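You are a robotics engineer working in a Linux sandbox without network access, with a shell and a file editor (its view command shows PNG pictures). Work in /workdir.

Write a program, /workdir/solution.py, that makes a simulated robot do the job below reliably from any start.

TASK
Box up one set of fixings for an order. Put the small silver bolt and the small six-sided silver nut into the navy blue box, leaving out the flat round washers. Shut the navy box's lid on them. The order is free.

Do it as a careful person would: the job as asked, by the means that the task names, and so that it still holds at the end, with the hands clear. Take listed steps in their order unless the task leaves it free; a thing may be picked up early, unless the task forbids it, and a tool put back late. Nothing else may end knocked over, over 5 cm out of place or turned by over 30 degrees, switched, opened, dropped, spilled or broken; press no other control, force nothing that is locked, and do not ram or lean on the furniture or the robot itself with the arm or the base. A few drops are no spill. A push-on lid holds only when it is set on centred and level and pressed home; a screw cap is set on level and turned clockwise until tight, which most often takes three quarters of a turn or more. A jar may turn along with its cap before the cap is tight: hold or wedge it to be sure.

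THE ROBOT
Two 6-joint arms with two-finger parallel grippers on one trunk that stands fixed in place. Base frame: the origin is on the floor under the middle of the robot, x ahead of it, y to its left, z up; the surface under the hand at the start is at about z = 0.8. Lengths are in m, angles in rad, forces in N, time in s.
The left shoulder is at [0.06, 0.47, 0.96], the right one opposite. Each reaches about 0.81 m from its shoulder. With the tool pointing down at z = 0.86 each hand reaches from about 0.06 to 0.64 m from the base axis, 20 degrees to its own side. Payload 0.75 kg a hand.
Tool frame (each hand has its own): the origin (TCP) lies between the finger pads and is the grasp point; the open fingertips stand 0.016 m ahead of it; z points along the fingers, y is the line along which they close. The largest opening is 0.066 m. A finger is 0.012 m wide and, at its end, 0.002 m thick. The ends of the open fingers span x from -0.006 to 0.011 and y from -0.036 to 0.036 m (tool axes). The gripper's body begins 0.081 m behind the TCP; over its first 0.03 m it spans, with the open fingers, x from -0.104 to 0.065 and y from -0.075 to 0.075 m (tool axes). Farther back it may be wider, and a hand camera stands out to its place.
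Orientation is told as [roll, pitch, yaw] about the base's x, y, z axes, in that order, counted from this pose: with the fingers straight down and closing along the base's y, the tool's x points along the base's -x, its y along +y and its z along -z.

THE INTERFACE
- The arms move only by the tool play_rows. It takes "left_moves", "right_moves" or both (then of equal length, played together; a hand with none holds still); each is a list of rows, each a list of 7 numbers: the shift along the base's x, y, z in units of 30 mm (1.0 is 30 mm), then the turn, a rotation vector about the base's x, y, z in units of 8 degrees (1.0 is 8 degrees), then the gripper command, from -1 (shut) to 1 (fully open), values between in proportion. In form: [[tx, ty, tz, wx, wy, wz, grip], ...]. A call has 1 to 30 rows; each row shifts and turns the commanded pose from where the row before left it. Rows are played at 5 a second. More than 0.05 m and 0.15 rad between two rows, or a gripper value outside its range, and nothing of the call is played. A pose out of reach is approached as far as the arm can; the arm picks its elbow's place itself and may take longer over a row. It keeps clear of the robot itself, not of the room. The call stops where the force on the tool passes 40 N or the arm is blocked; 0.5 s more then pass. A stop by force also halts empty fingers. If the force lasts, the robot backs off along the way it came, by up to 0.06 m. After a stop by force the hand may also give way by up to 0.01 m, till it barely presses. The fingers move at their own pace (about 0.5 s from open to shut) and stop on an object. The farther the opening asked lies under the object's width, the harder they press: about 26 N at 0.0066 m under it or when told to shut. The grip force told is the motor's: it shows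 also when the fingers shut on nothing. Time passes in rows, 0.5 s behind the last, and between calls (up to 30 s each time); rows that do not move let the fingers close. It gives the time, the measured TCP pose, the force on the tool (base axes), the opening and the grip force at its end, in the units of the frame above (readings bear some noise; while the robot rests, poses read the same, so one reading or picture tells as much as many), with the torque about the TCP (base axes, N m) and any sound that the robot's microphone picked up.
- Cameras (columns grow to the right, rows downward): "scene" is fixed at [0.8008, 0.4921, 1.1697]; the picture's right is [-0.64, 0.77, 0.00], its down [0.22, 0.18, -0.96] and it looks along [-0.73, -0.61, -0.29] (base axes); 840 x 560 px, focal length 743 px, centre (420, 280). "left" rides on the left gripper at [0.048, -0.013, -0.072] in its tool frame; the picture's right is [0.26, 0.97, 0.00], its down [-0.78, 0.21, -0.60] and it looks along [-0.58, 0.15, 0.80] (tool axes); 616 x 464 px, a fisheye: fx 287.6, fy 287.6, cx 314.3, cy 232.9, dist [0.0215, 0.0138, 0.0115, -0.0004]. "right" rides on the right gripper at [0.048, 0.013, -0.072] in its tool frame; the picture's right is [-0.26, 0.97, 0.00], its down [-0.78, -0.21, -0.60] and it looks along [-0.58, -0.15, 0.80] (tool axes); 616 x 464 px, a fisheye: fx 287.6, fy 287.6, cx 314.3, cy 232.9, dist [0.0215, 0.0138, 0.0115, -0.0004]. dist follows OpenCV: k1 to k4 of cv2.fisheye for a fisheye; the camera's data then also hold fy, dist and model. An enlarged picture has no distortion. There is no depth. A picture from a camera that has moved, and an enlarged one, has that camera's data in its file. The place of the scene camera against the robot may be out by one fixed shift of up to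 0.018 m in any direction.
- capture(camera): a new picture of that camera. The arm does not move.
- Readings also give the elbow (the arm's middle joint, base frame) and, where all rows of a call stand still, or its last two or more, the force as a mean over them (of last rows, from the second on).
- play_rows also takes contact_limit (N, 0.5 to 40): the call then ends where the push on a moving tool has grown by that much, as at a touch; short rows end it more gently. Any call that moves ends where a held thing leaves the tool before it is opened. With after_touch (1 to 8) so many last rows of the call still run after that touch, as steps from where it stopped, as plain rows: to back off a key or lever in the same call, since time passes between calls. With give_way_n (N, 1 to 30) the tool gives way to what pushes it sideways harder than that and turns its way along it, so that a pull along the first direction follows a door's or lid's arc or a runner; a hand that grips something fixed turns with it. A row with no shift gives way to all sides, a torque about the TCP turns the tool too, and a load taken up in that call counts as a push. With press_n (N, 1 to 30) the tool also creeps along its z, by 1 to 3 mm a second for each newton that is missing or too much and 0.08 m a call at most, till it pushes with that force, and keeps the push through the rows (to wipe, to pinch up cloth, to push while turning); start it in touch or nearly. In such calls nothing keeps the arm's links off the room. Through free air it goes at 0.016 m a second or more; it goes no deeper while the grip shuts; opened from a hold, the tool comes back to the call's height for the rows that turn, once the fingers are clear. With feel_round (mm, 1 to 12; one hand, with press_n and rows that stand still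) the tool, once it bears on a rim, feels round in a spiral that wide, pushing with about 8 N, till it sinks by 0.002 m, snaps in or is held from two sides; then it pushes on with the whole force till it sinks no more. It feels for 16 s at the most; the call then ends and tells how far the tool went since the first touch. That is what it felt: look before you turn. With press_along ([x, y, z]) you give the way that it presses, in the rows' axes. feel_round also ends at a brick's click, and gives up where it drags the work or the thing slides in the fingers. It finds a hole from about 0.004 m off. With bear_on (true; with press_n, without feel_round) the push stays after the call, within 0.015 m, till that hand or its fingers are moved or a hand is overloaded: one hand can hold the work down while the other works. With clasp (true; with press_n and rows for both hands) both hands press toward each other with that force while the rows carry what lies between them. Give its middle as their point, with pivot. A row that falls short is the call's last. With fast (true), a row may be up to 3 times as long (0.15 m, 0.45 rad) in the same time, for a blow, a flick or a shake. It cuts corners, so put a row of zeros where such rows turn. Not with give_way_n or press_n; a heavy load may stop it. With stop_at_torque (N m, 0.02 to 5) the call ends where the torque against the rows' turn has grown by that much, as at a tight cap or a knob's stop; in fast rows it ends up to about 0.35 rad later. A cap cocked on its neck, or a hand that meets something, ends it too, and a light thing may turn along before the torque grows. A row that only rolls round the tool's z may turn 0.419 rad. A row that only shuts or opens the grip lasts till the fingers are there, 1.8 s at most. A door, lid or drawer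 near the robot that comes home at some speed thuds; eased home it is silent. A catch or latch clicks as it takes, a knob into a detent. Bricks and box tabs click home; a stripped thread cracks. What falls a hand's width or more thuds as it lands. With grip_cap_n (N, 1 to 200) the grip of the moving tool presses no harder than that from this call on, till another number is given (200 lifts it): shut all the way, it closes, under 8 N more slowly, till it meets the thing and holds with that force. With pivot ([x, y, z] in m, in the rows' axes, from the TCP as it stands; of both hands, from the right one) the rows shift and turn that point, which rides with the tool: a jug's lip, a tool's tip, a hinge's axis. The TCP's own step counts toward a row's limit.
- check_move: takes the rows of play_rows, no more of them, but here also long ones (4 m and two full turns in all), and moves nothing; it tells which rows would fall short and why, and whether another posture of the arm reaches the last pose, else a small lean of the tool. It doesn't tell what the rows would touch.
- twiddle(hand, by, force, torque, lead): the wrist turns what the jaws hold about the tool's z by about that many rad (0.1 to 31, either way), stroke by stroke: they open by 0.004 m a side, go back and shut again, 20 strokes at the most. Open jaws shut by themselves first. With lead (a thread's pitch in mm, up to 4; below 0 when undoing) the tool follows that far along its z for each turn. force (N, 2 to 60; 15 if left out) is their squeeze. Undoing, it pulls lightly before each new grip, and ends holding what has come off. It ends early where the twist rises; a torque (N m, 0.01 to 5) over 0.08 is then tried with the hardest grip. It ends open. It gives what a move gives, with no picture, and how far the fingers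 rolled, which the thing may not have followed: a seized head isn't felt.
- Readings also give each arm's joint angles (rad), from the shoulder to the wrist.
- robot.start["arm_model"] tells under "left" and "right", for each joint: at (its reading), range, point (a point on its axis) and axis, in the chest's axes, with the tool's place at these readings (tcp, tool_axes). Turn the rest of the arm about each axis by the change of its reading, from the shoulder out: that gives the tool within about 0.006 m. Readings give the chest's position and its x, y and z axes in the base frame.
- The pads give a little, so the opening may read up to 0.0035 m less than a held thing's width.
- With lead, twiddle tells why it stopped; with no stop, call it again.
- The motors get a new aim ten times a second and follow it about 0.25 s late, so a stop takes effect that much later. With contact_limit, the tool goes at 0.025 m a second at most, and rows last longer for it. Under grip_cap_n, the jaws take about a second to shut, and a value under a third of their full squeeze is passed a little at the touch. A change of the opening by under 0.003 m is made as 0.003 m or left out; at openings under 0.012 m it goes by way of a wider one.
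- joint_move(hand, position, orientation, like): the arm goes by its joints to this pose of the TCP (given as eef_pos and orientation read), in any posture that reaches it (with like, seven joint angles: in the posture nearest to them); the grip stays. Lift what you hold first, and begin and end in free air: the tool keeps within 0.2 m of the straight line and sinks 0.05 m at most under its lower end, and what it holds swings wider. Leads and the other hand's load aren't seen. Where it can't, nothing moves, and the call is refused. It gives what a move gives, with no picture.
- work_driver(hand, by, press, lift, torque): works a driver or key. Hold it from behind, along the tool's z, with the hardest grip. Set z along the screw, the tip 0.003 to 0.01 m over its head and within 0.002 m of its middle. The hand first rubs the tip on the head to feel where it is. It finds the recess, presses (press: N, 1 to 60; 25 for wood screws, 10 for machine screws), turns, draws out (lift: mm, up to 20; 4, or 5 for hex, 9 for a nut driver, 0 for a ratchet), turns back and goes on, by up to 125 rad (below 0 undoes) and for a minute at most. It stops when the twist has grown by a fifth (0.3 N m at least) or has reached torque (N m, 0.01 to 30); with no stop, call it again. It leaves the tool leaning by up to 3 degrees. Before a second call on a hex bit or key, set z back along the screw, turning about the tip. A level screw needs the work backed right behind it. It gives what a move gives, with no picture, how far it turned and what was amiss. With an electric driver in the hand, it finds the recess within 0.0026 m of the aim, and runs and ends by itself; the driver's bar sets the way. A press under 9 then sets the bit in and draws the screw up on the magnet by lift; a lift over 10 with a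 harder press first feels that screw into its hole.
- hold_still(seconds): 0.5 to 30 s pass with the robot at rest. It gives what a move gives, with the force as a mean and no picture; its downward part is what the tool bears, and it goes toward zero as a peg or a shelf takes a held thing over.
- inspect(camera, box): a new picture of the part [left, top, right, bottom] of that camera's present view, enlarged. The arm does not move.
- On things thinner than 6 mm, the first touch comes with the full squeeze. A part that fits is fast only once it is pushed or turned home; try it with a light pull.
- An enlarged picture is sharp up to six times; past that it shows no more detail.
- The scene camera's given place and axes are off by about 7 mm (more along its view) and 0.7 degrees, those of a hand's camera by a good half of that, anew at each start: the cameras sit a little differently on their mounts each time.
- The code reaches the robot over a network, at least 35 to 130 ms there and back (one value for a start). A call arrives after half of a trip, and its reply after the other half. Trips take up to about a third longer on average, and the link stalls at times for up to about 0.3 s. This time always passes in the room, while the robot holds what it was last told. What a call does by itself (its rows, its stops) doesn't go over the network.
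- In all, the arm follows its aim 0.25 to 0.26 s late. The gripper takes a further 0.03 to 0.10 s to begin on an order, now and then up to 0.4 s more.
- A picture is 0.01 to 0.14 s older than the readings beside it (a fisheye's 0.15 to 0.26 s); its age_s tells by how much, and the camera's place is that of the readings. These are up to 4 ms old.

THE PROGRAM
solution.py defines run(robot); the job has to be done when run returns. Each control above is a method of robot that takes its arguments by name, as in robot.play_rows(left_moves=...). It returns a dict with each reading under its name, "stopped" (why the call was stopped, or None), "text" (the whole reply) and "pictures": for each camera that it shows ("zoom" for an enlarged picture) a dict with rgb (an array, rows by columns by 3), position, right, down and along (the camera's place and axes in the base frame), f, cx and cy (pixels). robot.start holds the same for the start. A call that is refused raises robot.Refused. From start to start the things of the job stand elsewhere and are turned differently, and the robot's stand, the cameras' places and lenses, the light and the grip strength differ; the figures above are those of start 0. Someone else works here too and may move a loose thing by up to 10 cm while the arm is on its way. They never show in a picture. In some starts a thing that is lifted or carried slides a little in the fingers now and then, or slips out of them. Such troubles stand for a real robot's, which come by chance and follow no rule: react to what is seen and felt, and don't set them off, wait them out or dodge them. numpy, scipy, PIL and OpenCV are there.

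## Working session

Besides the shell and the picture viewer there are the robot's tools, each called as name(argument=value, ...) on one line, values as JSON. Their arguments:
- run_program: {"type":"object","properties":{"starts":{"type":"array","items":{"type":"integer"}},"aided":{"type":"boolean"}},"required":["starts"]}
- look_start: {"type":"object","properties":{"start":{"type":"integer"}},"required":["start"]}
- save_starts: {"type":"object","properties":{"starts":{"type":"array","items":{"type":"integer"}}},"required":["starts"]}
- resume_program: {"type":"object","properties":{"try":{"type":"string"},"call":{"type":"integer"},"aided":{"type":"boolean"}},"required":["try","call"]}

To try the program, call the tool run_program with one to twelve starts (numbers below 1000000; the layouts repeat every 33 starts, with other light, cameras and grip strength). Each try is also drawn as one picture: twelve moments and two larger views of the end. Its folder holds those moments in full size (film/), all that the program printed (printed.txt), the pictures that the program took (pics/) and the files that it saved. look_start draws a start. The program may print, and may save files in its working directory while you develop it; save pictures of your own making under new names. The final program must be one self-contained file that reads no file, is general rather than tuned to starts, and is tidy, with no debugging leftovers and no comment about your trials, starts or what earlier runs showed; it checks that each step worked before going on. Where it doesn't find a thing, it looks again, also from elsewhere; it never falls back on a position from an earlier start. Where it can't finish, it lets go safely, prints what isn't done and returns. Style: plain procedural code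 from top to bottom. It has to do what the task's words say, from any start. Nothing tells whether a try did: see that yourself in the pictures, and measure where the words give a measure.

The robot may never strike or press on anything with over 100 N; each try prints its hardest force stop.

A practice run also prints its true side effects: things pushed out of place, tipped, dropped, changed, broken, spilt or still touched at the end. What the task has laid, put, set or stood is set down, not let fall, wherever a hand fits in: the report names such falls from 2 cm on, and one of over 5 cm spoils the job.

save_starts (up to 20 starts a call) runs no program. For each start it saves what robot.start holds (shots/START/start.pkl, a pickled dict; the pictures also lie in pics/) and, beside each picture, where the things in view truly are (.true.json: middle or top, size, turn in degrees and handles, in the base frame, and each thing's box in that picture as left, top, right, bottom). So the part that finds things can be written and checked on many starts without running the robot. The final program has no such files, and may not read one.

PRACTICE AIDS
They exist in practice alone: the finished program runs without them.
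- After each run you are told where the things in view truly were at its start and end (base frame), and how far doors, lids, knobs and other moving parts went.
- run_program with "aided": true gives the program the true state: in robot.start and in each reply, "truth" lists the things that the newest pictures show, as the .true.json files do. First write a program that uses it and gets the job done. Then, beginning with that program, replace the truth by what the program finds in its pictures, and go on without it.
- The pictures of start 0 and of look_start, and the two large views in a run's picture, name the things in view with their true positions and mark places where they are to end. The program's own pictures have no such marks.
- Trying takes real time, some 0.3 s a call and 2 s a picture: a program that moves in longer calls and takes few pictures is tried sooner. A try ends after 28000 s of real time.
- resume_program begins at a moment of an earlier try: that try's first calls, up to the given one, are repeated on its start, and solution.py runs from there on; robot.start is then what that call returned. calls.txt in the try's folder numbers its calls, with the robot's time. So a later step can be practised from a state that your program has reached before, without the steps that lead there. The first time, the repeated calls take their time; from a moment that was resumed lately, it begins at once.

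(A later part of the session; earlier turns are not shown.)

View /tmp/o.png

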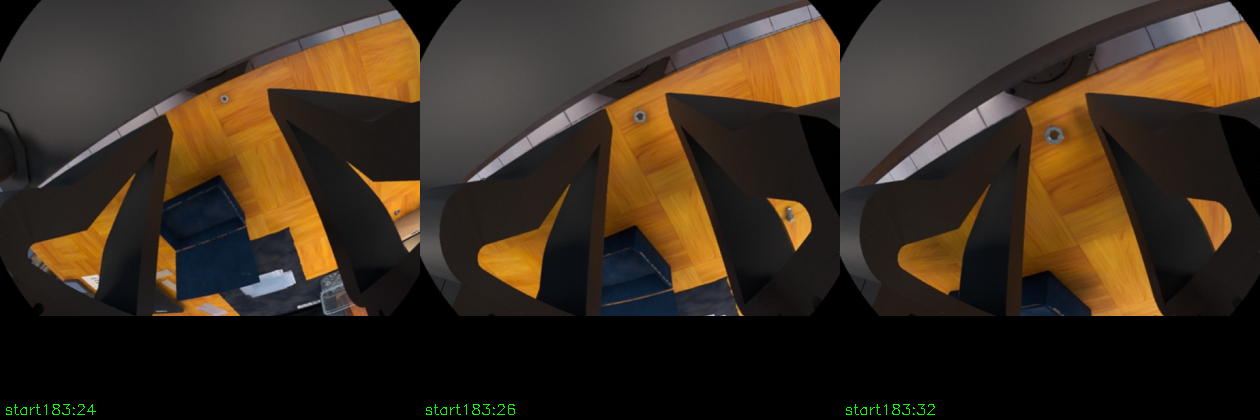

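```bash
cd /workdir; ls; ls dev dev/src; wc -l dev/src/*; cat dev/src/10_base.py dev/src/20*.py
```

```text
dev
pics
runs
shots
solution.py
start0
dev:
ba1.py
calls.py
col.py
dbg.sh
ed.py
exp1.py
exp2.py
harvest.py
inject.py
lag.py
lib.py
looks.py
mk.sh
mki.sh
mont.py
pics.py
rep.py
src
src_v1
summ.py
t_box.py
t_lens.py
t_light.py
t_map.py
t_mc.py
t_mc2.py
t_plan.py
t_seg.py
t_sub.py
wrap.py

dev/src:
10_base.py
20_calib.py
30_find.py
40_plan.py
50_act.py
60_run.py
  295 dev/src/10_base.py
  172 dev/src/20_calib.py
  190 dev/src/30_find.py
  174 dev/src/40_plan.py
  312 dev/src/50_act.py
   80 dev/src/60_run.py
 1223 total
"""Put the bolt and the nut into the navy box and shut its lid.

A hand pose is [x, y, z, lean about x, lean about y, yaw] of the point midway
between the fingertips. A box is [x, y, yaw, lid angle], with the hinge on its
own +y side. The arms' readings are off by millimetres and degrees, so each
picture is lined up with a map of the table's grain to get the true hand pose.
"""
import itertools

import cv2
import numpy as np
from scipy.optimize import least_squares
from scipy.spatial.transform import Rotation

TABLE = 0.8
SIDE = {"left": 1.0, "right": -1.0}
FINGERS_DOWN = np.diag([-1.0, 1.0, -1.0])
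TIP_AHEAD = 0.016       # fingertips ahead of the TCP
TIP_HALF = 0.005        # half the width of a fingertip
WRIST_BACK = 0.216      # wrist centre behind the fingertips
ARM_LENGTH = 0.607      # shoulder to wrist centre
WRIST_BEND = 2.2        # the wrist's limit
FULL_OPEN = 0.066
FIRM_PUSH = 14.0        # more upward force than the joints' friction can feign
SAFE_Z = TABLE + 0.19   # fingertips clear the open lid, even when the arm sags
UP = np.array([0.0, 0.0, 1.0, 0.0, 0.0, 0.0])

PARTS = ("bolt", "nut")
PART_WIDTH = 0.010
RELEASE = 0.019         # opening that lets go of a part
CARRY = 0.055           # height over the table at which a part is carried

BOX_HALF = np.array([0.075, 0.046])
BOX_HEIGHT = 0.036
BOX_WALL = 0.004
BOX_FLOOR = TABLE + BOX_WALL
HINGE_Z = TABLE + 0.037
LID_LENGTH = 0.096

WORK_AREA = np.array([[0.19, -0.36], [0.60, 0.33]])

# A grid on the table is (corner x, corner y, metres a cell, rows, columns).
MAP = (0.10, -0.55, 0.001, 600, 1100)


# ---------------------------------------------------------------- geometry

def axes_of(pose):
    """Tool axes, as columns, of one hand pose or of an array of them."""
    pose = np.asarray(pose, float)
    lean = Rotation.from_rotvec(pose[..., 3:] * [1, 1, 0])
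    yaw = Rotation.from_rotvec(pose[..., 3:] * [0, 0, 1])
    return (lean * yaw).as_matrix() @ FINGERS_DOWN


def wrap(angle, period=2 * np.pi):
    return (angle + period / 2) % period - period / 2


def bearing(arm, point):
    """Direction from the arm's shoulder to a point."""
    return np.arctan2(point[1] - arm["shoulder"][1], point[0] - arm["shoulder"][0])


def pose_of(arm, tips, axes):
    """The hand pose with these fingertips and tool axes."""
    z = axes[:, 2]
    lean = np.array([z[1], -z[0], 0.0]) / np.sinc(np.arccos(np.clip(-z[2], -1, 1)) / np.pi)
    level = Rotation.from_rotvec(-lean).as_matrix() @ axes @ FINGERS_DOWN
    ahead = bearing(arm, tips)
    return np.r_[tips, lean[:2], ahead + wrap(np.arctan2(level[1, 0], level[0, 0]) - ahead)]


def strain(arm, poses):
    """How far (rad) the hand has to lean out to keep elbow and wrist within their limits; below 0 it is spare."""
    fingers = axes_of(poses)[..., 2]
    wrist = poses[..., :3] - WRIST_BACK * fingers - arm["shoulder"]
    far = np.linalg.norm(wrist, axis=-1)
    bend = np.arccos((wrist * fingers).sum(-1) / far) - np.arccos(np.minimum(far / ARM_LENGTH, 0.97))
    return np.maximum((far - ARM_LENGTH) / WRIST_BACK, (bend - WRIST_BEND) / 2)


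def in_reach(arm, poses, spare=0.1):
    """The poses, leant away from the shoulder as far as the arm needs to get there."""
    poses = np.array(poses, float)
    ahead = bearing(arm, poses.T)
    for _ in range(6):
        more = np.clip(strain(arm, poses) + spare, 0, 0.15)
        poses[..., 3] += more * np.sin(ahead)
        poses[..., 4] -= more * np.cos(ahead)
    return poses


def spin(yaw):
    return np.array([[np.cos(yaw), -np.sin(yaw), 0], [np.sin(yaw), np.cos(yaw), 0], [0, 0, 1]])


def placed(points, x, y, yaw):
    """Points of a thing's own frame in the base frame."""
    return np.asarray(points, float) @ spin(yaw).T + [x, y, 0]


def in_box_frame(points, box):
    return (np.asarray(points, float) - [box[0], box[1], 0]) @ spin(box[2])


def between(start, end, step, turn=0.12):
    """Evenly spaced poses after start, up to and including end."""
    change = end - start
    count = max(np.linalg.norm(change[:3]) / step, (np.hypot(*change[3:5]) + abs(change[5])) / turn)
    return np.linspace(start, end, int(count) + 2)[1:]


def finger_slices(opening, side):
    """Outlines of one finger at several heights, in the hand's frame."""
    slices = []
    for back in np.linspace(0, 0.09, 13):
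        half = np.interp(back, [0, 0.055, 0.066, 0.08], [TIP_HALF, 0.023, 0.029, 0.02])
        thick = np.interp(back, [0, 0.05, 0.07], [0.0025, 0.021, 0.025])
        slices.append([[x, side * (opening / 2 + y), -back]
                       for x in np.linspace(-half, half, 5) for y in (0, thick)])
    return np.array(slices)


# ---------------------------------------------------------------- pictures

def told_camera(picture):
    """Camera axes (as columns) and place according to the readings."""
    u, _, v = np.linalg.svd(np.stack([picture[k] for k in ("right", "down", "along")], 1))
    return u @ v, np.array(picture["position"], float)


def fisheye_radius(picture, angle):
    return angle * np.polyval([*picture["dist"][::-1], 1.0], angle ** 2)


def to_pixels(picture, points):
    """Pixels of points given in the camera's own frame."""
    if picture.get("model") == "fisheye":
        off = np.maximum(np.hypot(points[..., 0], points[..., 1]), 1e-9)
        scale = fisheye_radius(picture, np.minimum(np.arctan2(off, points[..., 2]), 1.6)) / off
    else:
        scale = 1 / np.maximum(points[..., 2], 1e-4)
    focal = [picture["f"], picture.get("fy", picture["f"])]
    return points[..., :2] * scale[..., None] * focal + [picture["cx"], picture["cy"]]


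def to_rays(picture, pixels):
    """Unit rays of a hand camera's pixels, in the camera's own frame."""
    flat = (pixels - [picture["cx"], picture["cy"]]) / [picture["f"], picture.get("fy", picture["f"])]
    radius = np.maximum(np.linalg.norm(flat, axis=-1), 1e-9)
    angle = np.arctan(radius)
    if picture.get("model") == "fisheye":
        table = np.linspace(0, 1.6, 1000)
        angle = np.interp(radius, fisheye_radius(picture, table), table)
    return np.c_[flat * (np.sin(angle) / radius)[:, None], np.cos(angle)]


def camera_of(view):
    """True camera axes and place of a view."""
    axes = axes_of(view["pose"])
    return axes @ view["arm"]["lens_axes"], view["pose"][:3] + axes @ view["arm"]["lens"]


def project(view, points):
    axes, place = camera_of(view)
    return to_pixels(view["picture"], (points - place) @ axes)


def cast(place, points, height):
    """Where the lines from a place through the points meet a level plane."""
    way = points - place
    return place + way * ((height - place[2]) / np.minimum(way[..., 2:], -1e-3))


def grid_round(centre, half, cell):
    count = int(2 * half / cell)
    return centre[0] - half, centre[1] - half, cell, count, count


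def grid_points(grid, height):
    x, y, cell, rows, columns = grid
    i, j = np.mgrid[:rows, :columns]
    return np.dstack([x + i * cell, y + j * cell, np.full(i.shape, height)])


def flatten(view, grid, height=TABLE):
    """The picture laid out on a level grid, and which cells it shows."""
    pixels = project(view, grid_points(grid, height)).astype(np.float32)
    rgb = cv2.remap(view["picture"]["rgb"].astype(np.float32), pixels, None, cv2.INTER_LINEAR)
    return rgb, cv2.remap(view["clear"], pixels, None, cv2.INTER_NEAREST) > 0


def blueness(rgb):
    """About -0.6 on the wood, 0 on metal and 0.4 on the navy box."""
    soft = cv2.GaussianBlur(rgb, (0, 0), 0.8)
    return (soft[..., 2] - soft[..., 0]) / (soft[..., 2] + soft[..., 0] + 12)


def is_wood(rgb):
    red = np.ascontiguousarray(rgb[..., 0])
    return (blueness(rgb) < -0.2) & (red > 45) & (red > 0.55 * cv2.dilate(red, np.ones((5, 5))))


def grow(mask, cells):
    disc = cv2.getStructuringElement(cv2.MORPH_ELLIPSE, (2 * cells + 1, 2 * cells + 1))
    return cv2.dilate(mask.astype(np.uint8), disc) > 0


def make_view(arm, picture):
    """A picture with its hand pose and a mask of what the fingers leave clear."""
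    axes, place = told_camera(picture)
    tool = axes @ arm["lens_axes"].T
    told = pose_of(arm, place - tool @ arm["told_lens"], tool)
    hidden = np.zeros(picture["rgb"].shape[:2], np.uint8)
    if picture.get("model") == "fisheye":
        rows, columns = np.indices(hidden.shape)
        hidden[np.hypot(columns - picture["cx"], rows - picture["cy"]) > 1.16 * picture["f"]] = 1
    for side in (-1, 1):
        slices = (finger_slices(arm["opening"], side) - arm["lens"]) @ arm["lens_axes"]
        pixels = np.clip(to_pixels(picture, slices), -2e4, 2e4).astype(np.int32)
        for low, high in zip(pixels, pixels[1:]):
            cv2.fillConvexPoly(hidden, cv2.convexHull(np.vstack([low, high])), 1)
    clear = ~grow(hidden, int(0.012 * picture["f"]))
    return {"arm": arm, "picture": picture, "told": told, "pose": told + arm["error"],
            "clear": clear.astype(np.uint8)}


# ---------------------------------------------------------------- moving

def make_arm(start, name):
    arm = {"name": name, "error": np.zeros(6), "errors seen": [], "grip": FULL_OPEN,
           "shoulder": np.add(start["arm_model"][name]["point"][1], start["chest position"])}
    take_readings(arm, start)
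    arm["aim"] = arm["told"].copy()
    axes, place = told_camera(start["pictures"][name])
    arm["lens_axes"] = axes_of(arm["told"]).T @ axes
    arm["lens"] = arm["told_lens"] = axes_of(arm["told"]).T @ (place - arm["told"][:3])
    return arm


def take_readings(arm, reply):
    axes = Rotation.from_euler("xyz", reply[arm["name"] + "_orientation"]).as_matrix() @ FINGERS_DOWN
    arm["told"] = pose_of(arm, reply[arm["name"] + "_eef_pos"] + TIP_AHEAD * axes[:, 2], axes)
    arm["opening"] = reply[arm["name"] + "_opening"]
    arm["push"] = reply[arm["name"] + "_wrist_force"][2]


def where(arm):
    """Best knowledge of the hand's true pose."""
    return arm["told"] + arm["error"]


def note_error(view):
    view["arm"]["error"] = view["pose"] - view["told"]
    view["arm"]["errors seen"].append((view["pose"][:2], view["arm"]["error"]))


def expect_error(arm, pose):
    """Take on the error of the readings that was seen nearest to a pose, the newest by preference."""
    places, errors = zip(*arm["errors seen"])
    age = 1 - 0.5 ** np.arange(len(places))[::-1]
    arm["error"] = errors[np.argmin(np.linalg.norm(places - pose[:2], axis=1) + 0.06 * age)]


def play(robot, arm, aims, step=0.025, rest=1):
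    """Lead the commanded pose through the aims. False if the hand does not follow."""
    poses = [arm["aim"]]
    for aim in aims:
        poses.extend(in_reach(arm, between(poses[-1], aim, step), 0.045))
    poses = np.array(poses + [poses[-1]] * rest)
    axes = axes_of(poses)
    shifts = np.diff(poses[:, :3] - TIP_AHEAD * axes[:, :, 2], axis=0) / 0.03
    turns = Rotation.from_matrix(axes[1:] @ axes[:-1].transpose(0, 2, 1)).as_rotvec() / np.radians(8)
    rows = np.c_[shifts, turns, np.full(len(turns), 2 * arm["grip"] / FULL_OPEN - 1)].tolist()
    for first in range(0, len(rows), 30):
        reply = robot.play_rows(**{arm["name"] + "_moves": rows[first:first + 30]})
        take_readings(arm, reply)
        if reply["stopped"] or "out of reach" in reply["text"]:
            print("A move fell short:", reply["stopped"] or "out of reach")
            arm["aim"] = arm["told"].copy()
            return False
    arm["aim"] = poses[-1]
    return np.linalg.norm((arm["aim"] - arm["told"])[:3]) < 0.05


def nudge(robot, arm, change, step=0.01):
    return play(robot, arm, [arm["aim"] + change], step)


def set_grip(robot, arm, opening):
    arm["grip"] = opening
    for _ in range(3):
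        if play(robot, arm, [], rest=4):
            break
# ---------------------------------------------------------------- calibration

def find_lens(arm, pictures):
    """Place the camera on its hand from where the two open fingertips show."""
    backdrop = np.max([p["rgb"][..., 0] for p in pictures], axis=0).astype(np.float32)
    normal, moment = np.zeros((3, 3)), np.zeros(3)
    for side in (-1, 1):
        corner = np.array([TIP_HALF, side * arm["opening"] / 2, 0])
        probe = np.array([corner, corner + [0.001, 0, 0], corner - [0, side * 0.001, 0]])
        centre, *beside = to_pixels(pictures[0], (probe - arm["told_lens"]) @ arm["lens_axes"])
        outward = sum((p - centre) / np.linalg.norm(p - centre) for p in beside)
        patch = cv2.getRectSubPix(backdrop, (101, 101), tuple(centre))
        patch = cv2.resize(patch, None, fx=5, fy=5, interpolation=cv2.INTER_CUBIC)
        dark = patch < (np.percentile(patch, 3) + np.percentile(patch, 80)) / 2
        _, labels, stats, _ = cv2.connectedComponentsWithStats(dark.astype(np.uint8))
        finger = np.argwhere(labels == 1 + np.argmax(stats[1:, 4]))[:, ::-1]
        out = finger @ outward
        pixel = centre + (finger[out > out.max() - 2].mean(0) - 252) / 5
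        ray = arm["lens_axes"] @ to_rays(pictures[0], pixel[None])[0]
        normal += np.eye(3) - np.outer(ray, ray)
        moment += corner - ray * (ray @ corner)
    lens = np.linalg.solve(normal, moment)
    if np.linalg.norm(lens - arm["told_lens"]) < 0.02:
        arm["lens"] = lens


def grain_of(view):
    """The wood's grain on the map grid, and a weight that is zero off the wood."""
    rgb, shown = flatten(view, MAP)
    wood = ~grow(~(shown & is_wood(rgb)), 3)
    place = camera_of(view)[1]
    far = np.linalg.norm(grid_points(MAP, TABLE) - place, axis=2)
    steep = (place[2] - TABLE) / far
    wood = (wood & (far / steep < 0.75) & (steep > 0.35)).astype(np.float32)
    shade = np.log(rgb[..., 1] + 10) * wood
    fine, broad = (cv2.GaussianBlur(shade, (0, 0), s) / (cv2.GaussianBlur(wood, (0, 0), s) + 1e-6)
                   for s in (1.0, 5.0))
    return np.clip(fine - broad, -0.12, 0.12) * wood, (wood * (steep / far) ** 4).astype(np.float32)


def match_grain(one, other, search):
    """Pairs of table points at which two grain pictures show the same patch."""
    half, pairs = 18, []
    reach = half + search
    shared = cv2.blur(((one[1] > 0) & (other[1] > 0)).astype(np.float32), (2 * half + 1,) * 2) > 0.85
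    stride = int(np.clip(np.sqrt(shared.sum() / 120), 8, 30))
    for i in range(reach, MAP[3] - reach, stride):
        for j in range(reach, MAP[4] - reach, stride):
            if not shared[i, j]:
                continue
            score = cv2.matchTemplate(other[0][i - reach:i + reach + 1, j - reach:j + reach + 1],
                                      one[0][i - half:i + half + 1, j - half:j + half + 1],
                                      cv2.TM_CCOEFF_NORMED)
            _, best, _, (b, a) = cv2.minMaxLoc(score)
            if best < 0.6 or not (0 < a < 2 * search and 0 < b < 2 * search):
                continue
            peak = score[a - 1:a + 2, b - 1:b + 2].astype(float)
            slope = np.array([peak[2, 1] - peak[0, 1], peak[1, 2] - peak[1, 0]]) / 2
            cross = (peak[0, 2] + peak[2, 0] - peak[0, 0] - peak[2, 2]) / 4
            curve = np.array([[2 * best - peak[0, 1] - peak[2, 1], cross],
                              [cross, 2 * best - peak[1, 0] - peak[1, 2]]])
            if np.linalg.eigvalsh(curve)[0] > 0.01:
                shift = np.array([a, b]) - search + np.clip(np.linalg.solve(curve, slope), -1, 1)
                pairs.append([[i, j, 0], [i + shift[0], j + shift[1], 0]])
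    return np.reshape(pairs, (-1, 2, 3)) * MAP[2] + [MAP[0], MAP[1], TABLE]


def rays_to(view, points):
    axes, place = camera_of(view)
    return (points - place) @ axes


def landing(camera, rays):
    axes, place = camera
    return cast(place, place + rays @ axes.T, TABLE)[:, :2]


def softened(misses, unit=0.0005):
    """Misses in a unit, with the large ones counting for little."""
    misses = misses.ravel() / unit
    return np.sign(misses) * np.sqrt(np.log1p(misses ** 2))


def survey_misses(errors, views, links):
    """How badly pose errors (one for each view) fit the matches and the readings."""
    errors = errors.reshape(-1, 6)
    cameras = [camera_of({**view, "pose": view["told"] + error}) for view, error in zip(views, errors)]
    misses = [softened(landing(cameras[a], rays_a) - landing(cameras[b], rays_b))
              for a, b, rays_a, rays_b in links]
    for name in SIDE:
        own = errors[[view["arm"]["name"] == name for view in views]]
        misses.append(own.mean(0) / np.repeat([0.001, 0.05], 3))
        misses.append(((own - own.mean(0)) / np.repeat([0.002, 0.01], 3)).ravel())
    return np.concatenate(misses)


def map_table(views):
    """Correct the views' poses till their grain agrees, and blend it into one map."""
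    errors = np.zeros((len(views), 6))
    for search, both_hands in ((32, False), (32, True), (4, True)):
        grains = [grain_of(view) for view in views]
        links = []
        for a, b in itertools.combinations(range(len(views)), 2):
            if both_hands or views[a]["arm"] is views[b]["arm"]:
                pairs = match_grain(grains[a], grains[b], search)
                links.append((a, b, rays_to(views[a], pairs[:, 0]), rays_to(views[b], pairs[:, 1])))
        errors = least_squares(survey_misses, errors.ravel(), x_scale=0.01, max_nfev=25, ftol=1e-4,
                               args=(views, links)).x.reshape(-1, 6)
        for view, error in zip(views, errors):
            view["pose"] = view["told"] + error
    for view in views:
        note_error(view)
    grains = [grain_of(view) for view in views]
    weight = sum(w for _, w in grains)
    return sum(g * w for g, w in grains) / (weight + 1e-6), weight


def view_misses(error, view, rays, points, unit):
    seen = landing(camera_of({**view, "pose": view["told"] + error}), rays)
    return np.r_[softened(seen - points, unit), (error - view["arm"]["error"]) / np.repeat([0.003, 0.015], 3)]


def look(robot, arm, grain):
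    """Take a picture with a hand, and correct that hand's pose by the grain in it."""
    view = make_view(arm, robot.capture(camera=arm["name"])["pictures"][arm["name"]])
    arm["told"], fitted = view["told"], dict(view)
    for search, unit in ((40, 0.003), (8, 0.0005), (3, 0.0005)):
        pairs = match_grain(grain_of(fitted), grain, search)
        if len(pairs) < 15:
            debug("NO GRAIN", search, len(pairs))
            return view
        fit = least_squares(view_misses, fitted["pose"] - view["told"], x_scale=0.01, ftol=1e-5,
                            args=(view, rays_to(fitted, pairs[:, 0]), pairs[:, 1, :2], unit))
        fitted["pose"] = view["told"] + fit.x
    note_error(fitted)
    return fitted


def enlarge(robot, view, point, half):
    """An enlarged view of the square round a point; the hand has not moved since view."""
    corners = project(view, point + half * np.array([[1, 1, 0], [1, -1, 0], [-1, 1, 0], [-1, -1, 0]]))
    size = view["clear"].shape[::-1]
    low = np.clip(corners.min(0), 0, np.subtract(size, 24))
    high = np.clip(corners.max(0), low + 24, size)
    reply = robot.inspect(camera=view["arm"]["name"], box=[int(v) for v in (*low, *high)])
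    return make_view(view["arm"], reply["pictures"]["zoom"])


def rest_pose(arm):
    return np.array([0.29, 0.41 * SIDE[arm["name"]], TABLE + 0.24, 0, 0, 0])


def survey(robot, arms):
    """Pictures of the whole work area from both hands, which end up at rest."""
    views = []
    for arm in sorted(arms, key=lambda a: abs(a["told"][1]), reverse=True):
        name, side = arm["name"], SIDE[arm["name"]]
        other = next(a for a in arms if a is not arm)
        inner = max(0.06, side * other["told"][1] + 0.24)
        pictures = [robot.start["pictures"][name]]
        stops = [[x, side * y, TABLE + z, 0, 0, 0]
                 for x, y, z in ((0.26, inner, 0.24), (0.41, max(inner, 0.1), 0.22), (0.44, 0.28, 0.2))]
        for stop in (*stops, rest_pose(arm)):
            for step in (0.025, 0.015, 0.008):
                if play(robot, arm, [np.array(stop)], step, rest=3):
                    break
            pictures.append(robot.capture(camera=name)["pictures"][name])
        find_lens(arm, pictures)
        views += [make_view(arm, picture) for picture in pictures]
    return views
```

```bash
cd /workdir; cat dev/src/30*.py dev/src/40*.py
```

```text
# ---------------------------------------------------------------- shapes

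def block(xs, ys, zs):
    return np.array(list(itertools.product(xs, ys, zs)), float)


def prism(radius, sides, low, high):
    angles = np.arange(sides) * 2 * np.pi / sides
    return np.array([[radius * np.cos(a), radius * np.sin(a), z] for a in angles for z in (low, high)])


def lid_point(box, along, radius, angle):
    """A point that far along the hinge and from it, at that lid angle."""
    own = [along, BOX_HALF[1] - radius * np.cos(angle), HINGE_Z + radius * np.sin(angle)]
    return placed(own, *box[:3])


def box_solids(box):
    body = block(BOX_HALF[0] * np.array([-1, 1]), BOX_HALF[1] * np.array([-1, 1]), (TABLE, HINGE_Z))
    lid = [lid_point(box, along, radius, box[3])
           for along in (-BOX_HALF[0], BOX_HALF[0]) for radius in (0, LID_LENGTH)]
    return [placed(body, *box[:3]), np.array(lid)]


def box_shift(one, other):
    """How far the corners of two boxes lie apart, on average."""
    return np.linalg.norm(np.vstack(box_solids(one)) - np.vstack(box_solids(other)), axis=1).mean()


def part_shapes():
    """The ways in which parts rest on a level top, as convex solids to be gripped along y at the origin.

    The period is the turn in degrees that gives an equal grip; doubt counts against the rare ways.
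    """
    tipped, on_edge = Rotation.from_euler("zy", [[90, 97], [90, 90]], degrees=True).inv().as_matrix()
    bolt = [prism(0.0057, 6, -0.0140, -0.0100), prism(0.0029, 12, -0.0100, 0.0060)]
    nut = prism(0.0057, 6, -0.0023, 0.0023)
    shapes = [("bolt", [solid @ tipped + [0, 0, 0.0036] for solid in bolt], 180, 0),
              ("bolt", [solid + [0, 0, 0.014] for solid in bolt], 60, 0.08),
              ("nut", [nut + [0, 0, 0.0026]], 60, 0),
              ("nut", [placed(nut @ on_edge, 0, 0, np.pi / 2) + [0, 0, 0.005]], 180, 0.08),
              ("washer", [prism(0.009, 24, 0, 0.0015)], 15, 0)]
    return [dict(zip(("kind", "solids", "period", "doubt"), shape)) for shape in shapes]


def outline_sum(solids, place, grid, height, values):
    """Sum of a grid's values, and count of its cells, behind the solids as seen from a place."""
    cells = [(cast(place, solid, height)[:, :2] - grid[:2]) / grid[2] for solid in solids]
    low = np.clip(np.vstack(cells).min(0), 0, np.subtract(grid[3:], 1)).astype(int)
    high = np.clip(np.vstack(cells).max(0) + 2, low + 1, grid[3:]).astype(int)
    mask = np.zeros(high - low, np.uint8)
    for corners in cells:
        corners = np.clip((corners - low)[:, ::-1] * 16, -1e6, 1e6).round().astype(np.int32)
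        cv2.fillConvexPoly(mask, cv2.convexHull(corners), 1, shift=4)
    return float((values[low[0]:high[0], low[1]:high[1]] * mask).sum()), int(mask.sum())


def climb(score, start, steps, rounds):
    """Pattern search for the highest score; the steps are halved each round."""
    best, at = score(start), np.array(start, float)
    moves = np.vstack([steps, -np.asarray(steps)])
    for _ in range(rounds):
        improved = True
        while improved:
            improved = False
            for change in moves:
                value = score(at + change)
                if value > best:
                    best, at, improved = value, at + change, True
        moves = moves / 2
    return best, at


# ---------------------------------------------------------------- finding the box

def box_evidence(view, grain):
    """For each map cell: positive where the box may hide it, negative where it can't."""
    rgb, shown = flatten(view, MAP)
    navy = (blueness(rgb) > 0.3) & (rgb[..., 1] > 1.45 * rgb[..., 0]) & (rgb[..., 0] < 70)
    evidence = np.where(navy | grow(grain[1] > 0, 3), 1.0, -0.1)
    evidence[is_wood(rgb)] = -1
    return (evidence * shown).astype(np.float32), navy & shown


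def fit_box(views, grain, guess=None):
    """The box whose outline fits the views best, and how well, from 0 to 1.

    With a guess, only boxes close to it and with its lid angle are tried.
    """
    evidence, navy = zip(*(box_evidence(view, grain) for view in views))
    places = [camera_of(view)[1] for view in views]

    def total(box, values):
        solids = box_solids(box)
        return sum(outline_sum(solids, place, MAP, TABLE, v)[0] for place, v in zip(places, values))

    def score(box):
        if not 0 <= box[3] <= 2.7:
            return -np.inf
        drift = 0 if guess is None else np.abs(box - guess) @ [12000, 12000, 600, 0]
        return total(box, evidence) - drift

    steps = np.diag([0.008, 0.008, 0.12, 0.16])
    if guess is not None:
        starts, steps = [guess], steps[:3]
    else:
        votes = cv2.blur(np.sum(navy, 0).astype(np.float32), (81, 81))
        centre = np.array(np.unravel_index(votes.argmax(), votes.shape)) * MAP[2] + MAP[:2]
        rough = [climb(score, [*centre, yaw, lid], 2 * steps, 2)
                 for yaw in np.radians(np.arange(0, 360, 45)) for lid in (0.4, 1.9)]
        starts = [box for _, box in sorted(rough, key=lambda fit: -fit[0])[:3]]
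    box = max((climb(score, start, steps, 5) for start in starts), key=lambda fit: fit[0])[1]
    navy = np.array(navy) & (grain[1] > 0)
    stray = navy.sum() - total(box, navy)
    return box, (total(box, evidence) - stray) / (total(box, np.abs(evidence)) + stray + 1000)


# ---------------------------------------------------------------- finding the parts

def metal_blobs(view, grid, height):
    """Masks on the grid of the small silvery things that a view shows, with their middles."""
    rgb, shown = flatten(view, grid, height)
    cell = grid[2]
    small = cv2.resize(rgb, None, fx=cell / 0.002, fy=cell / 0.002, interpolation=cv2.INTER_AREA)
    ground = cv2.resize(cv2.medianBlur(small.astype(np.uint8), 17), shown.shape[::-1]).astype(np.float32)
    soft = cv2.GaussianBlur(rgb, (0, 0), max(0.6, 0.0003 / cell))
    blue, ground_blue = blueness(rgb), blueness(ground)
    on_wood = (blue > 0.55 * ground_blue) & (soft[..., 0] > 0.27 * ground[..., 0])
    on_dark = grow((blue > -0.2) & (soft[..., 0] > 1.4 * ground[..., 0] + 10), int(0.0005 / cell))
    gleam = soft[..., 0] > 1.6 * ground[..., 0] + 35
    metal = (np.where(ground_blue < -0.2, on_wood, on_dark) & shown).astype(np.uint8)
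    metal = ~grow(~grow(metal, int(0.0007 / cell)), int(0.0007 / cell))
    _, labels, stats, _ = cv2.connectedComponentsWithStats((~metal).astype(np.uint8), connectivity=4)
    metal |= (stats[:, 4] * cell ** 2 < 60e-6)[labels]
    metal = grow(~grow(~metal, round(0.0016 / cell)), round(0.0016 / cell))
    count, labels, stats, middles = cv2.connectedComponentsWithStats(metal.astype(np.uint8))
    wood, blobs = is_wood(rgb), []
    for k in set(range(1, count)) - {*labels[[0, -1]].ravel(), *labels[:, [0, -1]].ravel()}:
        if 35e-6 < stats[k, 4] * cell ** 2 < 330e-6 and max(stats[k, 2:4]) * cell < 0.028:
            blob = labels == k
            ring = grow(blob, round(0.005 / cell)) & ~grow(blob, round(0.002 / cell)) & shown
            lies_on_wood = np.median(ground_blue[blob]) < -0.2
            if ring.any() and np.mean(wood[ring] == lies_on_wood) > 0.7 and (lies_on_wood or gleam[blob].any()):
                blobs.append((blob, middles[k, ::-1] * cell + grid[:2]))
    return blobs


def fit_part(view, grid, blob, middle, floor, shapes):
    """The shape and pose whose outline fits a blob best."""
    place, values, fits = camera_of(view)[1], blob.astype(np.float32), []
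    size = values.sum()
    for shape in shapes:
        def overlap(at):
            solids = [placed(solid, *at) + [0, 0, floor] for solid in shape["solids"]]
            shared, drawn = outline_sum(solids, place, grid, floor + 0.003, values)
            return shared / (drawn + size - shared)

        centre = np.mean([solid.mean(0) for solid in shape["solids"]], 0)
        starts = [[*(middle - placed(centre, 0, 0, yaw)[:2]), yaw] for yaw in np.radians(range(0, 360, 15))]
        for start in sorted(starts, key=overlap)[-4:]:
            fit, (x, y, yaw) = climb(overlap, start, np.diag([0.0008, 0.0008, 0.12]), 4)
            fits.append({**shape, "at": np.array([x, y, floor]), "yaw": yaw, "fit": fit})
    return max(fits, key=lambda part: part["fit"] - part["doubt"])


def in_box(point, box):
    return bool(np.all(np.abs(in_box_frame([point[0], point[1], 0], box)[:2]) < BOX_HALF))


def in_sight(view, point, box):
    """Whether the camera's line to a point passes the box, with more room the higher it runs."""
    line = np.linspace(point, camera_of(view)[1], 200)
    return (box_distance(line, box) - 0.07 * (line[:, 2] - TABLE)).min() > -0.003


def spots_in(view, box):
    """Places in the work area where a view shows something small and silvery."""
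    spots = [np.r_[middle, TABLE + 0.004] for _, middle in metal_blobs(view, MAP, TABLE + 0.004)
             if np.all(middle > WORK_AREA[0]) and np.all(middle < WORK_AREA[1])]
    return [spot for spot in spots if in_sight(view, spot, box)]


def parts_round(robot, view, centre, half, shapes):
    """The parts that an enlarged picture shows on the level square round a point, nearest first."""
    close = enlarge(robot, view, centre, half)
    grid = grid_round(centre, half + 0.004, 0.0002)
    parts = [fit_part(close, grid, blob, middle, centre[2], shapes)
             for blob, middle in metal_blobs(close, grid, centre[2] + 0.003)]
    debug("parts", [(p["kind"], p["period"], p["at"], round(p["yaw"], 2), round(float(p["fit"]), 2)) for p in parts])
    return sorted(parts, key=lambda part: np.linalg.norm(part["at"] - centre))
# ---------------------------------------------------------------- planning

def corner_distance(*gaps):
    """Signed distance to a solid, from the signed gaps to its faces."""
    gaps = np.array(gaps)
    return np.linalg.norm(np.maximum(gaps, 0), axis=0) + np.minimum(gaps.max(0), 0)


def box_distance(points, box):
    """Distance of points to the box's walls and lid."""
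    x, y, z = np.moveaxis(in_box_frame(points, box), -1, 0)
    outside = corner_distance(abs(x) - BOX_HALF[0], abs(y) - BOX_HALF[1])
    walls = corner_distance(abs(outside + BOX_WALL / 2) - BOX_WALL / 2, z - TABLE - BOX_HEIGHT)
    out, up = BOX_HALF[1] - y, z - HINGE_Z
    radius, off = out * np.cos(box[3]) + up * np.sin(box[3]), up * np.cos(box[3]) - out * np.sin(box[3])
    lid = corner_distance(abs(x) - BOX_HALF[0], abs(radius - LID_LENGTH / 2) - LID_LENGTH / 2, abs(off) - 0.002)
    return np.minimum(walls, lid)


def hand_points(arm, opening):
    """Points on the fingers, rail, motor and cameras, and on the camera's line to the fingertips."""
    span = np.linspace
    return np.vstack([
        *(finger_slices(opening, side)[:, [0, 1, -2, -1]].reshape(-1, 3) for side in (-1, 1)),
        block(span(-0.021, 0.021, 3), span(-0.077, 0.077, 10), (-0.088, -0.112)),
        block(span(-0.032, 0.032, 3), span(-0.04, 0.04, 3), (-0.11, -0.135, -0.16, -0.19)),
        block(span(-0.106, -0.055, 4), span(-0.026, 0.026, 4), (-0.122, -0.15)),
        block(*[(-0.011, 0.011)] * 3) + arm["told_lens"] + [0.007, 0, -0.01],
        span(arm["lens"] * 0.2, arm["lens"], 8)])


def clearance(arm, poses, opening, box, others, load=()):
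    """For each pose, the room between the hand with its load and everything round it."""
    own = np.vstack([hand_points(arm, opening), *load])
    points = poses[:, None, :3] + own @ axes_of(poses).transpose(0, 2, 1)
    plinth = points - arm["shoulder"] - [0.128, 0, -0.125]
    room = np.minimum(box_distance(points, box), corner_distance(plinth[..., 0], plinth[..., 2]))
    room = np.minimum(room, np.where(own[:, 2] < -0.05, points[..., 2] - TABLE, 1))
    for other in others:
        room = np.minimum(room, np.linalg.norm(points - other, axis=2) - 0.011)
    return (room + 0.07 * np.minimum(own[:, 2], 0)).min(1)


def raised(arm, poses, height, slant=False):
    """Poses at a height over these: straight up, or back along the fingers."""
    poses = np.array(poses, float)
    fingers = axes_of(poses)[..., 2]
    poses[..., :3] += height * (fingers / fingers[..., 2:] if slant else UP[:3])
    return in_reach(arm, poses)


def cheapest(arm, poses, costs, styles, box, others, load=()):
    """The best plan among poses and (opening, slant, cost) styles, or None.

    A stretched arm, a wrist wound far round and little room on the way all add to the cost.
    """
    spare, wound = -strain(arm, poses), abs(poses[:, 5] - bearing(arm, poses.T))
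    costs = costs + 4 * np.maximum(0.22 - spare, 0) + 0.08 * wound ** 2
    order = [k for k in np.argsort(costs) if spare[k] > 0.1 and wound[k] < 2.5]
    best = {"cost": 12.0}
    for (opening, slant, extra), first in itertools.product(styles, range(0, len(order), 200)):
        batch = np.array(order[first:first + 200])
        total, room = costs[batch] + extra, np.ones(len(batch))
        for height in (0, 0.035, 0.015, 0.06, 0.09, 0.12):
            alive = total < best["cost"]
            if alive.any():
                way = raised(arm, poses[batch[alive]], height, slant)
                room[alive] = np.minimum(room[alive], clearance(arm, way, opening, box, others, load))
                total = costs[batch] + extra + 5 * np.maximum(1 - room / 0.012, 0) ** 2
        if total.min() < best["cost"]:
            best = {"pose": poses[batch[total.argmin()]], "opening": opening, "slant": slant, "cost": total.min()}
    return best if "pose" in best else None


def tip_corners(opening):
    return block((-TIP_HALF, TIP_HALF), (-opening / 2 - 0.002, opening / 2 + 0.002), (0,))


def plan_grasp(arm, part, box, others):
    """How to take a bolt across its shank or a nut across its flats, or None."""
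    facing, skew, pitch, roll = np.radians(list(itertools.product(
        range(0, 360, part["period"]), (-24, -12, 0, 12, 24), range(-40, 41, 8), (-10, -5, 0, 5, 10)))).T
    turns = Rotation.from_euler("xyz", np.c_[roll, pitch, part["yaw"] + facing + skew])
    poses = []
    for axes, tilt in zip(turns.as_matrix() @ FINGERS_DOWN, pitch):
        pinch = axes[:, 0] * [1, 1, 0] * np.clip(-tilt / 0.6, -1, 1) * 0.003
        lowest = (tip_corners(PART_WIDTH) @ axes[2]).min()
        poses.append(pose_of(arm, part["at"] - pinch - [0, 0, lowest], axes))
    styles = ((0.026, False, 0), (0.026, True, 0.3), (0.018, False, 1), (0.018, True, 1.3))
    return cheapest(arm, np.array(poses), 9 * skew ** 2 + 5 * pitch ** 2 + 70 * roll ** 2, styles, box, others)


def load_of(part, pose):
    """The corners of a part in the frame of the hand that takes it at this pose."""
    corners = placed(np.vstack(part["solids"]), 0, 0, part["yaw"]) + part["at"]
    return (corners - pose[:3]) @ axes_of(pose)


def plan_set_down(arm, load, sites, tilts, box, others):
    """How to set the load down at one of the (x, y, z, cost) sites, or None."""
    leans = [(0, 0)] + [(tilt * np.cos(way), tilt * np.sin(way))
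                        for tilt in np.radians(tilts) for way in np.radians(range(0, 360, 30))]
    turns = np.array([[0, 0, 0, *lean, bearing(arm, sites[0]) + yaw]
                      for lean in leans for yaw in np.radians(range(-135, 136, 15))])
    turns[:, 2] = 0.005 - (axes_of(turns)[:, 2] @ np.vstack([load, tip_corners(RELEASE)]).T).min(1)
    poses = (turns + np.pad(sites[:, None, :3], ((0, 0), (0, 0), (0, 3)))).reshape(-1, 6)
    costs = np.repeat(sites[:, 3], len(turns)) + 3 * (poses[:, 3:5] ** 2).sum(1)
    return cheapest(arm, poses, costs, [(RELEASE, False, 0)], box, others, [load])


def plan_into_box(arm, load, box, others):
    own = block((-0.042, -0.025, 0, 0.025, 0.042), (-0.016, -0.008, 0, 0.01), (BOX_FLOOR,))
    sites = np.c_[placed(own, *box[:3]), 10 * abs(abs(own[:, 0]) - 0.025)]
    return plan_set_down(arm, load, sites, (8, 16, 24, 32), box, others)


def plan_handover(arm, load, box, others, grain):
    """How to lay the load on bare table where both arms reach it well, or None."""
    bare = ~grow(grain[1] == 0, 35)
    points = grid_points(MAP, TABLE)[::20, ::20][bare[::20, ::20]]
    farther = np.hypot(points[:, 0] - arm["shoulder"][0], abs(points[:, 1]) + abs(arm["shoulder"][1]))
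    room = np.min([box_distance(points + [0, 0, z], box) for z in (0.02, 0.08, 0.125)], 0)
    for other in others:
        room = np.minimum(room, np.linalg.norm(points - other, axis=1) + 0.03)
    costs = (30 * np.maximum(farther - 0.57, 0) + 25 * np.maximum(0.08 - room, 0)
             + np.linalg.norm(points - where(arm)[:3], axis=1))
    sites = np.c_[points, costs][np.argsort(costs)[:12]]
    return plan_set_down(arm, load, sites, (10, 20), box, others) if len(sites) else None


def plan_transfer(arms, part, box, others, handovers):
    """The arm and grasp for a part, and whether it goes straight into the box or is handed over."""
    choices = []
    for arm in arms:
        grasp = plan_grasp(arm, part, box, others)
        if grasp:
            drop = plan_into_box(arm, load_of(part, grasp["pose"]), box, others)
            if drop:
                choices.append((grasp["cost"] + drop["cost"], arm, grasp, True))
            choices.append((grasp["cost"] + 3 + 4 * handovers, arm, grasp, False))
    return min(choices, key=lambda choice: choice[0])[1:] if choices else None


def plan_carry(arm, start, end, box, others, load):
    """The poses along a low, short way with room from one pose to another, straight or round the lid."""
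    detours, choices = [[]], []
    for side in (-1, 1):
        bends = placed([[0.11 * side, 0.125, TABLE], [0.13 * side, 0.055, TABLE]], *box[:3])
        usable = (bends[:, 0] > min(start[0], 0.27)) & (np.linalg.norm(bends - arm["shoulder"], axis=1) < 0.66)
        detours += [bends[first:, :2] for first in (0, 1) if usable[first:].all()]
    for detour, height in itertools.product(detours, np.linspace(TABLE + CARRY, SAFE_Z, 10)):
        track = np.array([start[:2], *detour, end[:2]])
        gone = np.r_[0, np.cumsum(np.linalg.norm(np.diff(track, axis=0), axis=1) + 1e-6)]
        route = np.c_[track, start[2:] + np.outer(gone / gone[-1], (end - start)[2:])]
        corners = [start, *(raised(arm, pose, max(height - pose[2], 0)) for pose in route), end]
        way = in_reach(arm, np.vstack([between(a, b, 0.01, 0.08) for a, b in zip(corners, corners[1:])]))
        room = clearance(arm, way, PART_WIDTH, box, others, [load])
        lacking = max(min(0.015, room[0] - 0.002, room[-1] - 0.002) - room.min(), 0)
        choices.append((height + 0.25 * gone[-1] + 30 * lacking, way))
    return min(choices, key=lambda choice: choice[0])[1]


def plan_look(arms, point, box):
    """The arm and pose from which a hand's camera best sees a point past the box."""
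    choices, point = [], np.array([point[0], point[1], TABLE])
    for arm, turn, back in itertools.product(arms, (0, 1, -1, 2, -2), np.arange(0, 0.25, 0.02)):
        yaw = bearing(arm, point) + turn
        pose = np.r_[placed([-back, 0, SAFE_Z], *point[:2], yaw), 0, 0, yaw]
        out = np.linalg.norm(pose[:2] - arm["shoulder"][:2])
        sight = box_distance(np.linspace(point, pose[:3] + axes_of(pose) @ arm["lens"], 100), box).min()
        cost = (abs(turn) + 8 * back + out + 300 * max(0.014 - sight, 0)
                + 1000 * max(out - 0.53, 0.25 - out, WORK_AREA[0, 0] - pose[0], 0))
        choices.append((cost, arm, pose))
    return min(choices, key=lambda choice: choice[0])[1:]
```

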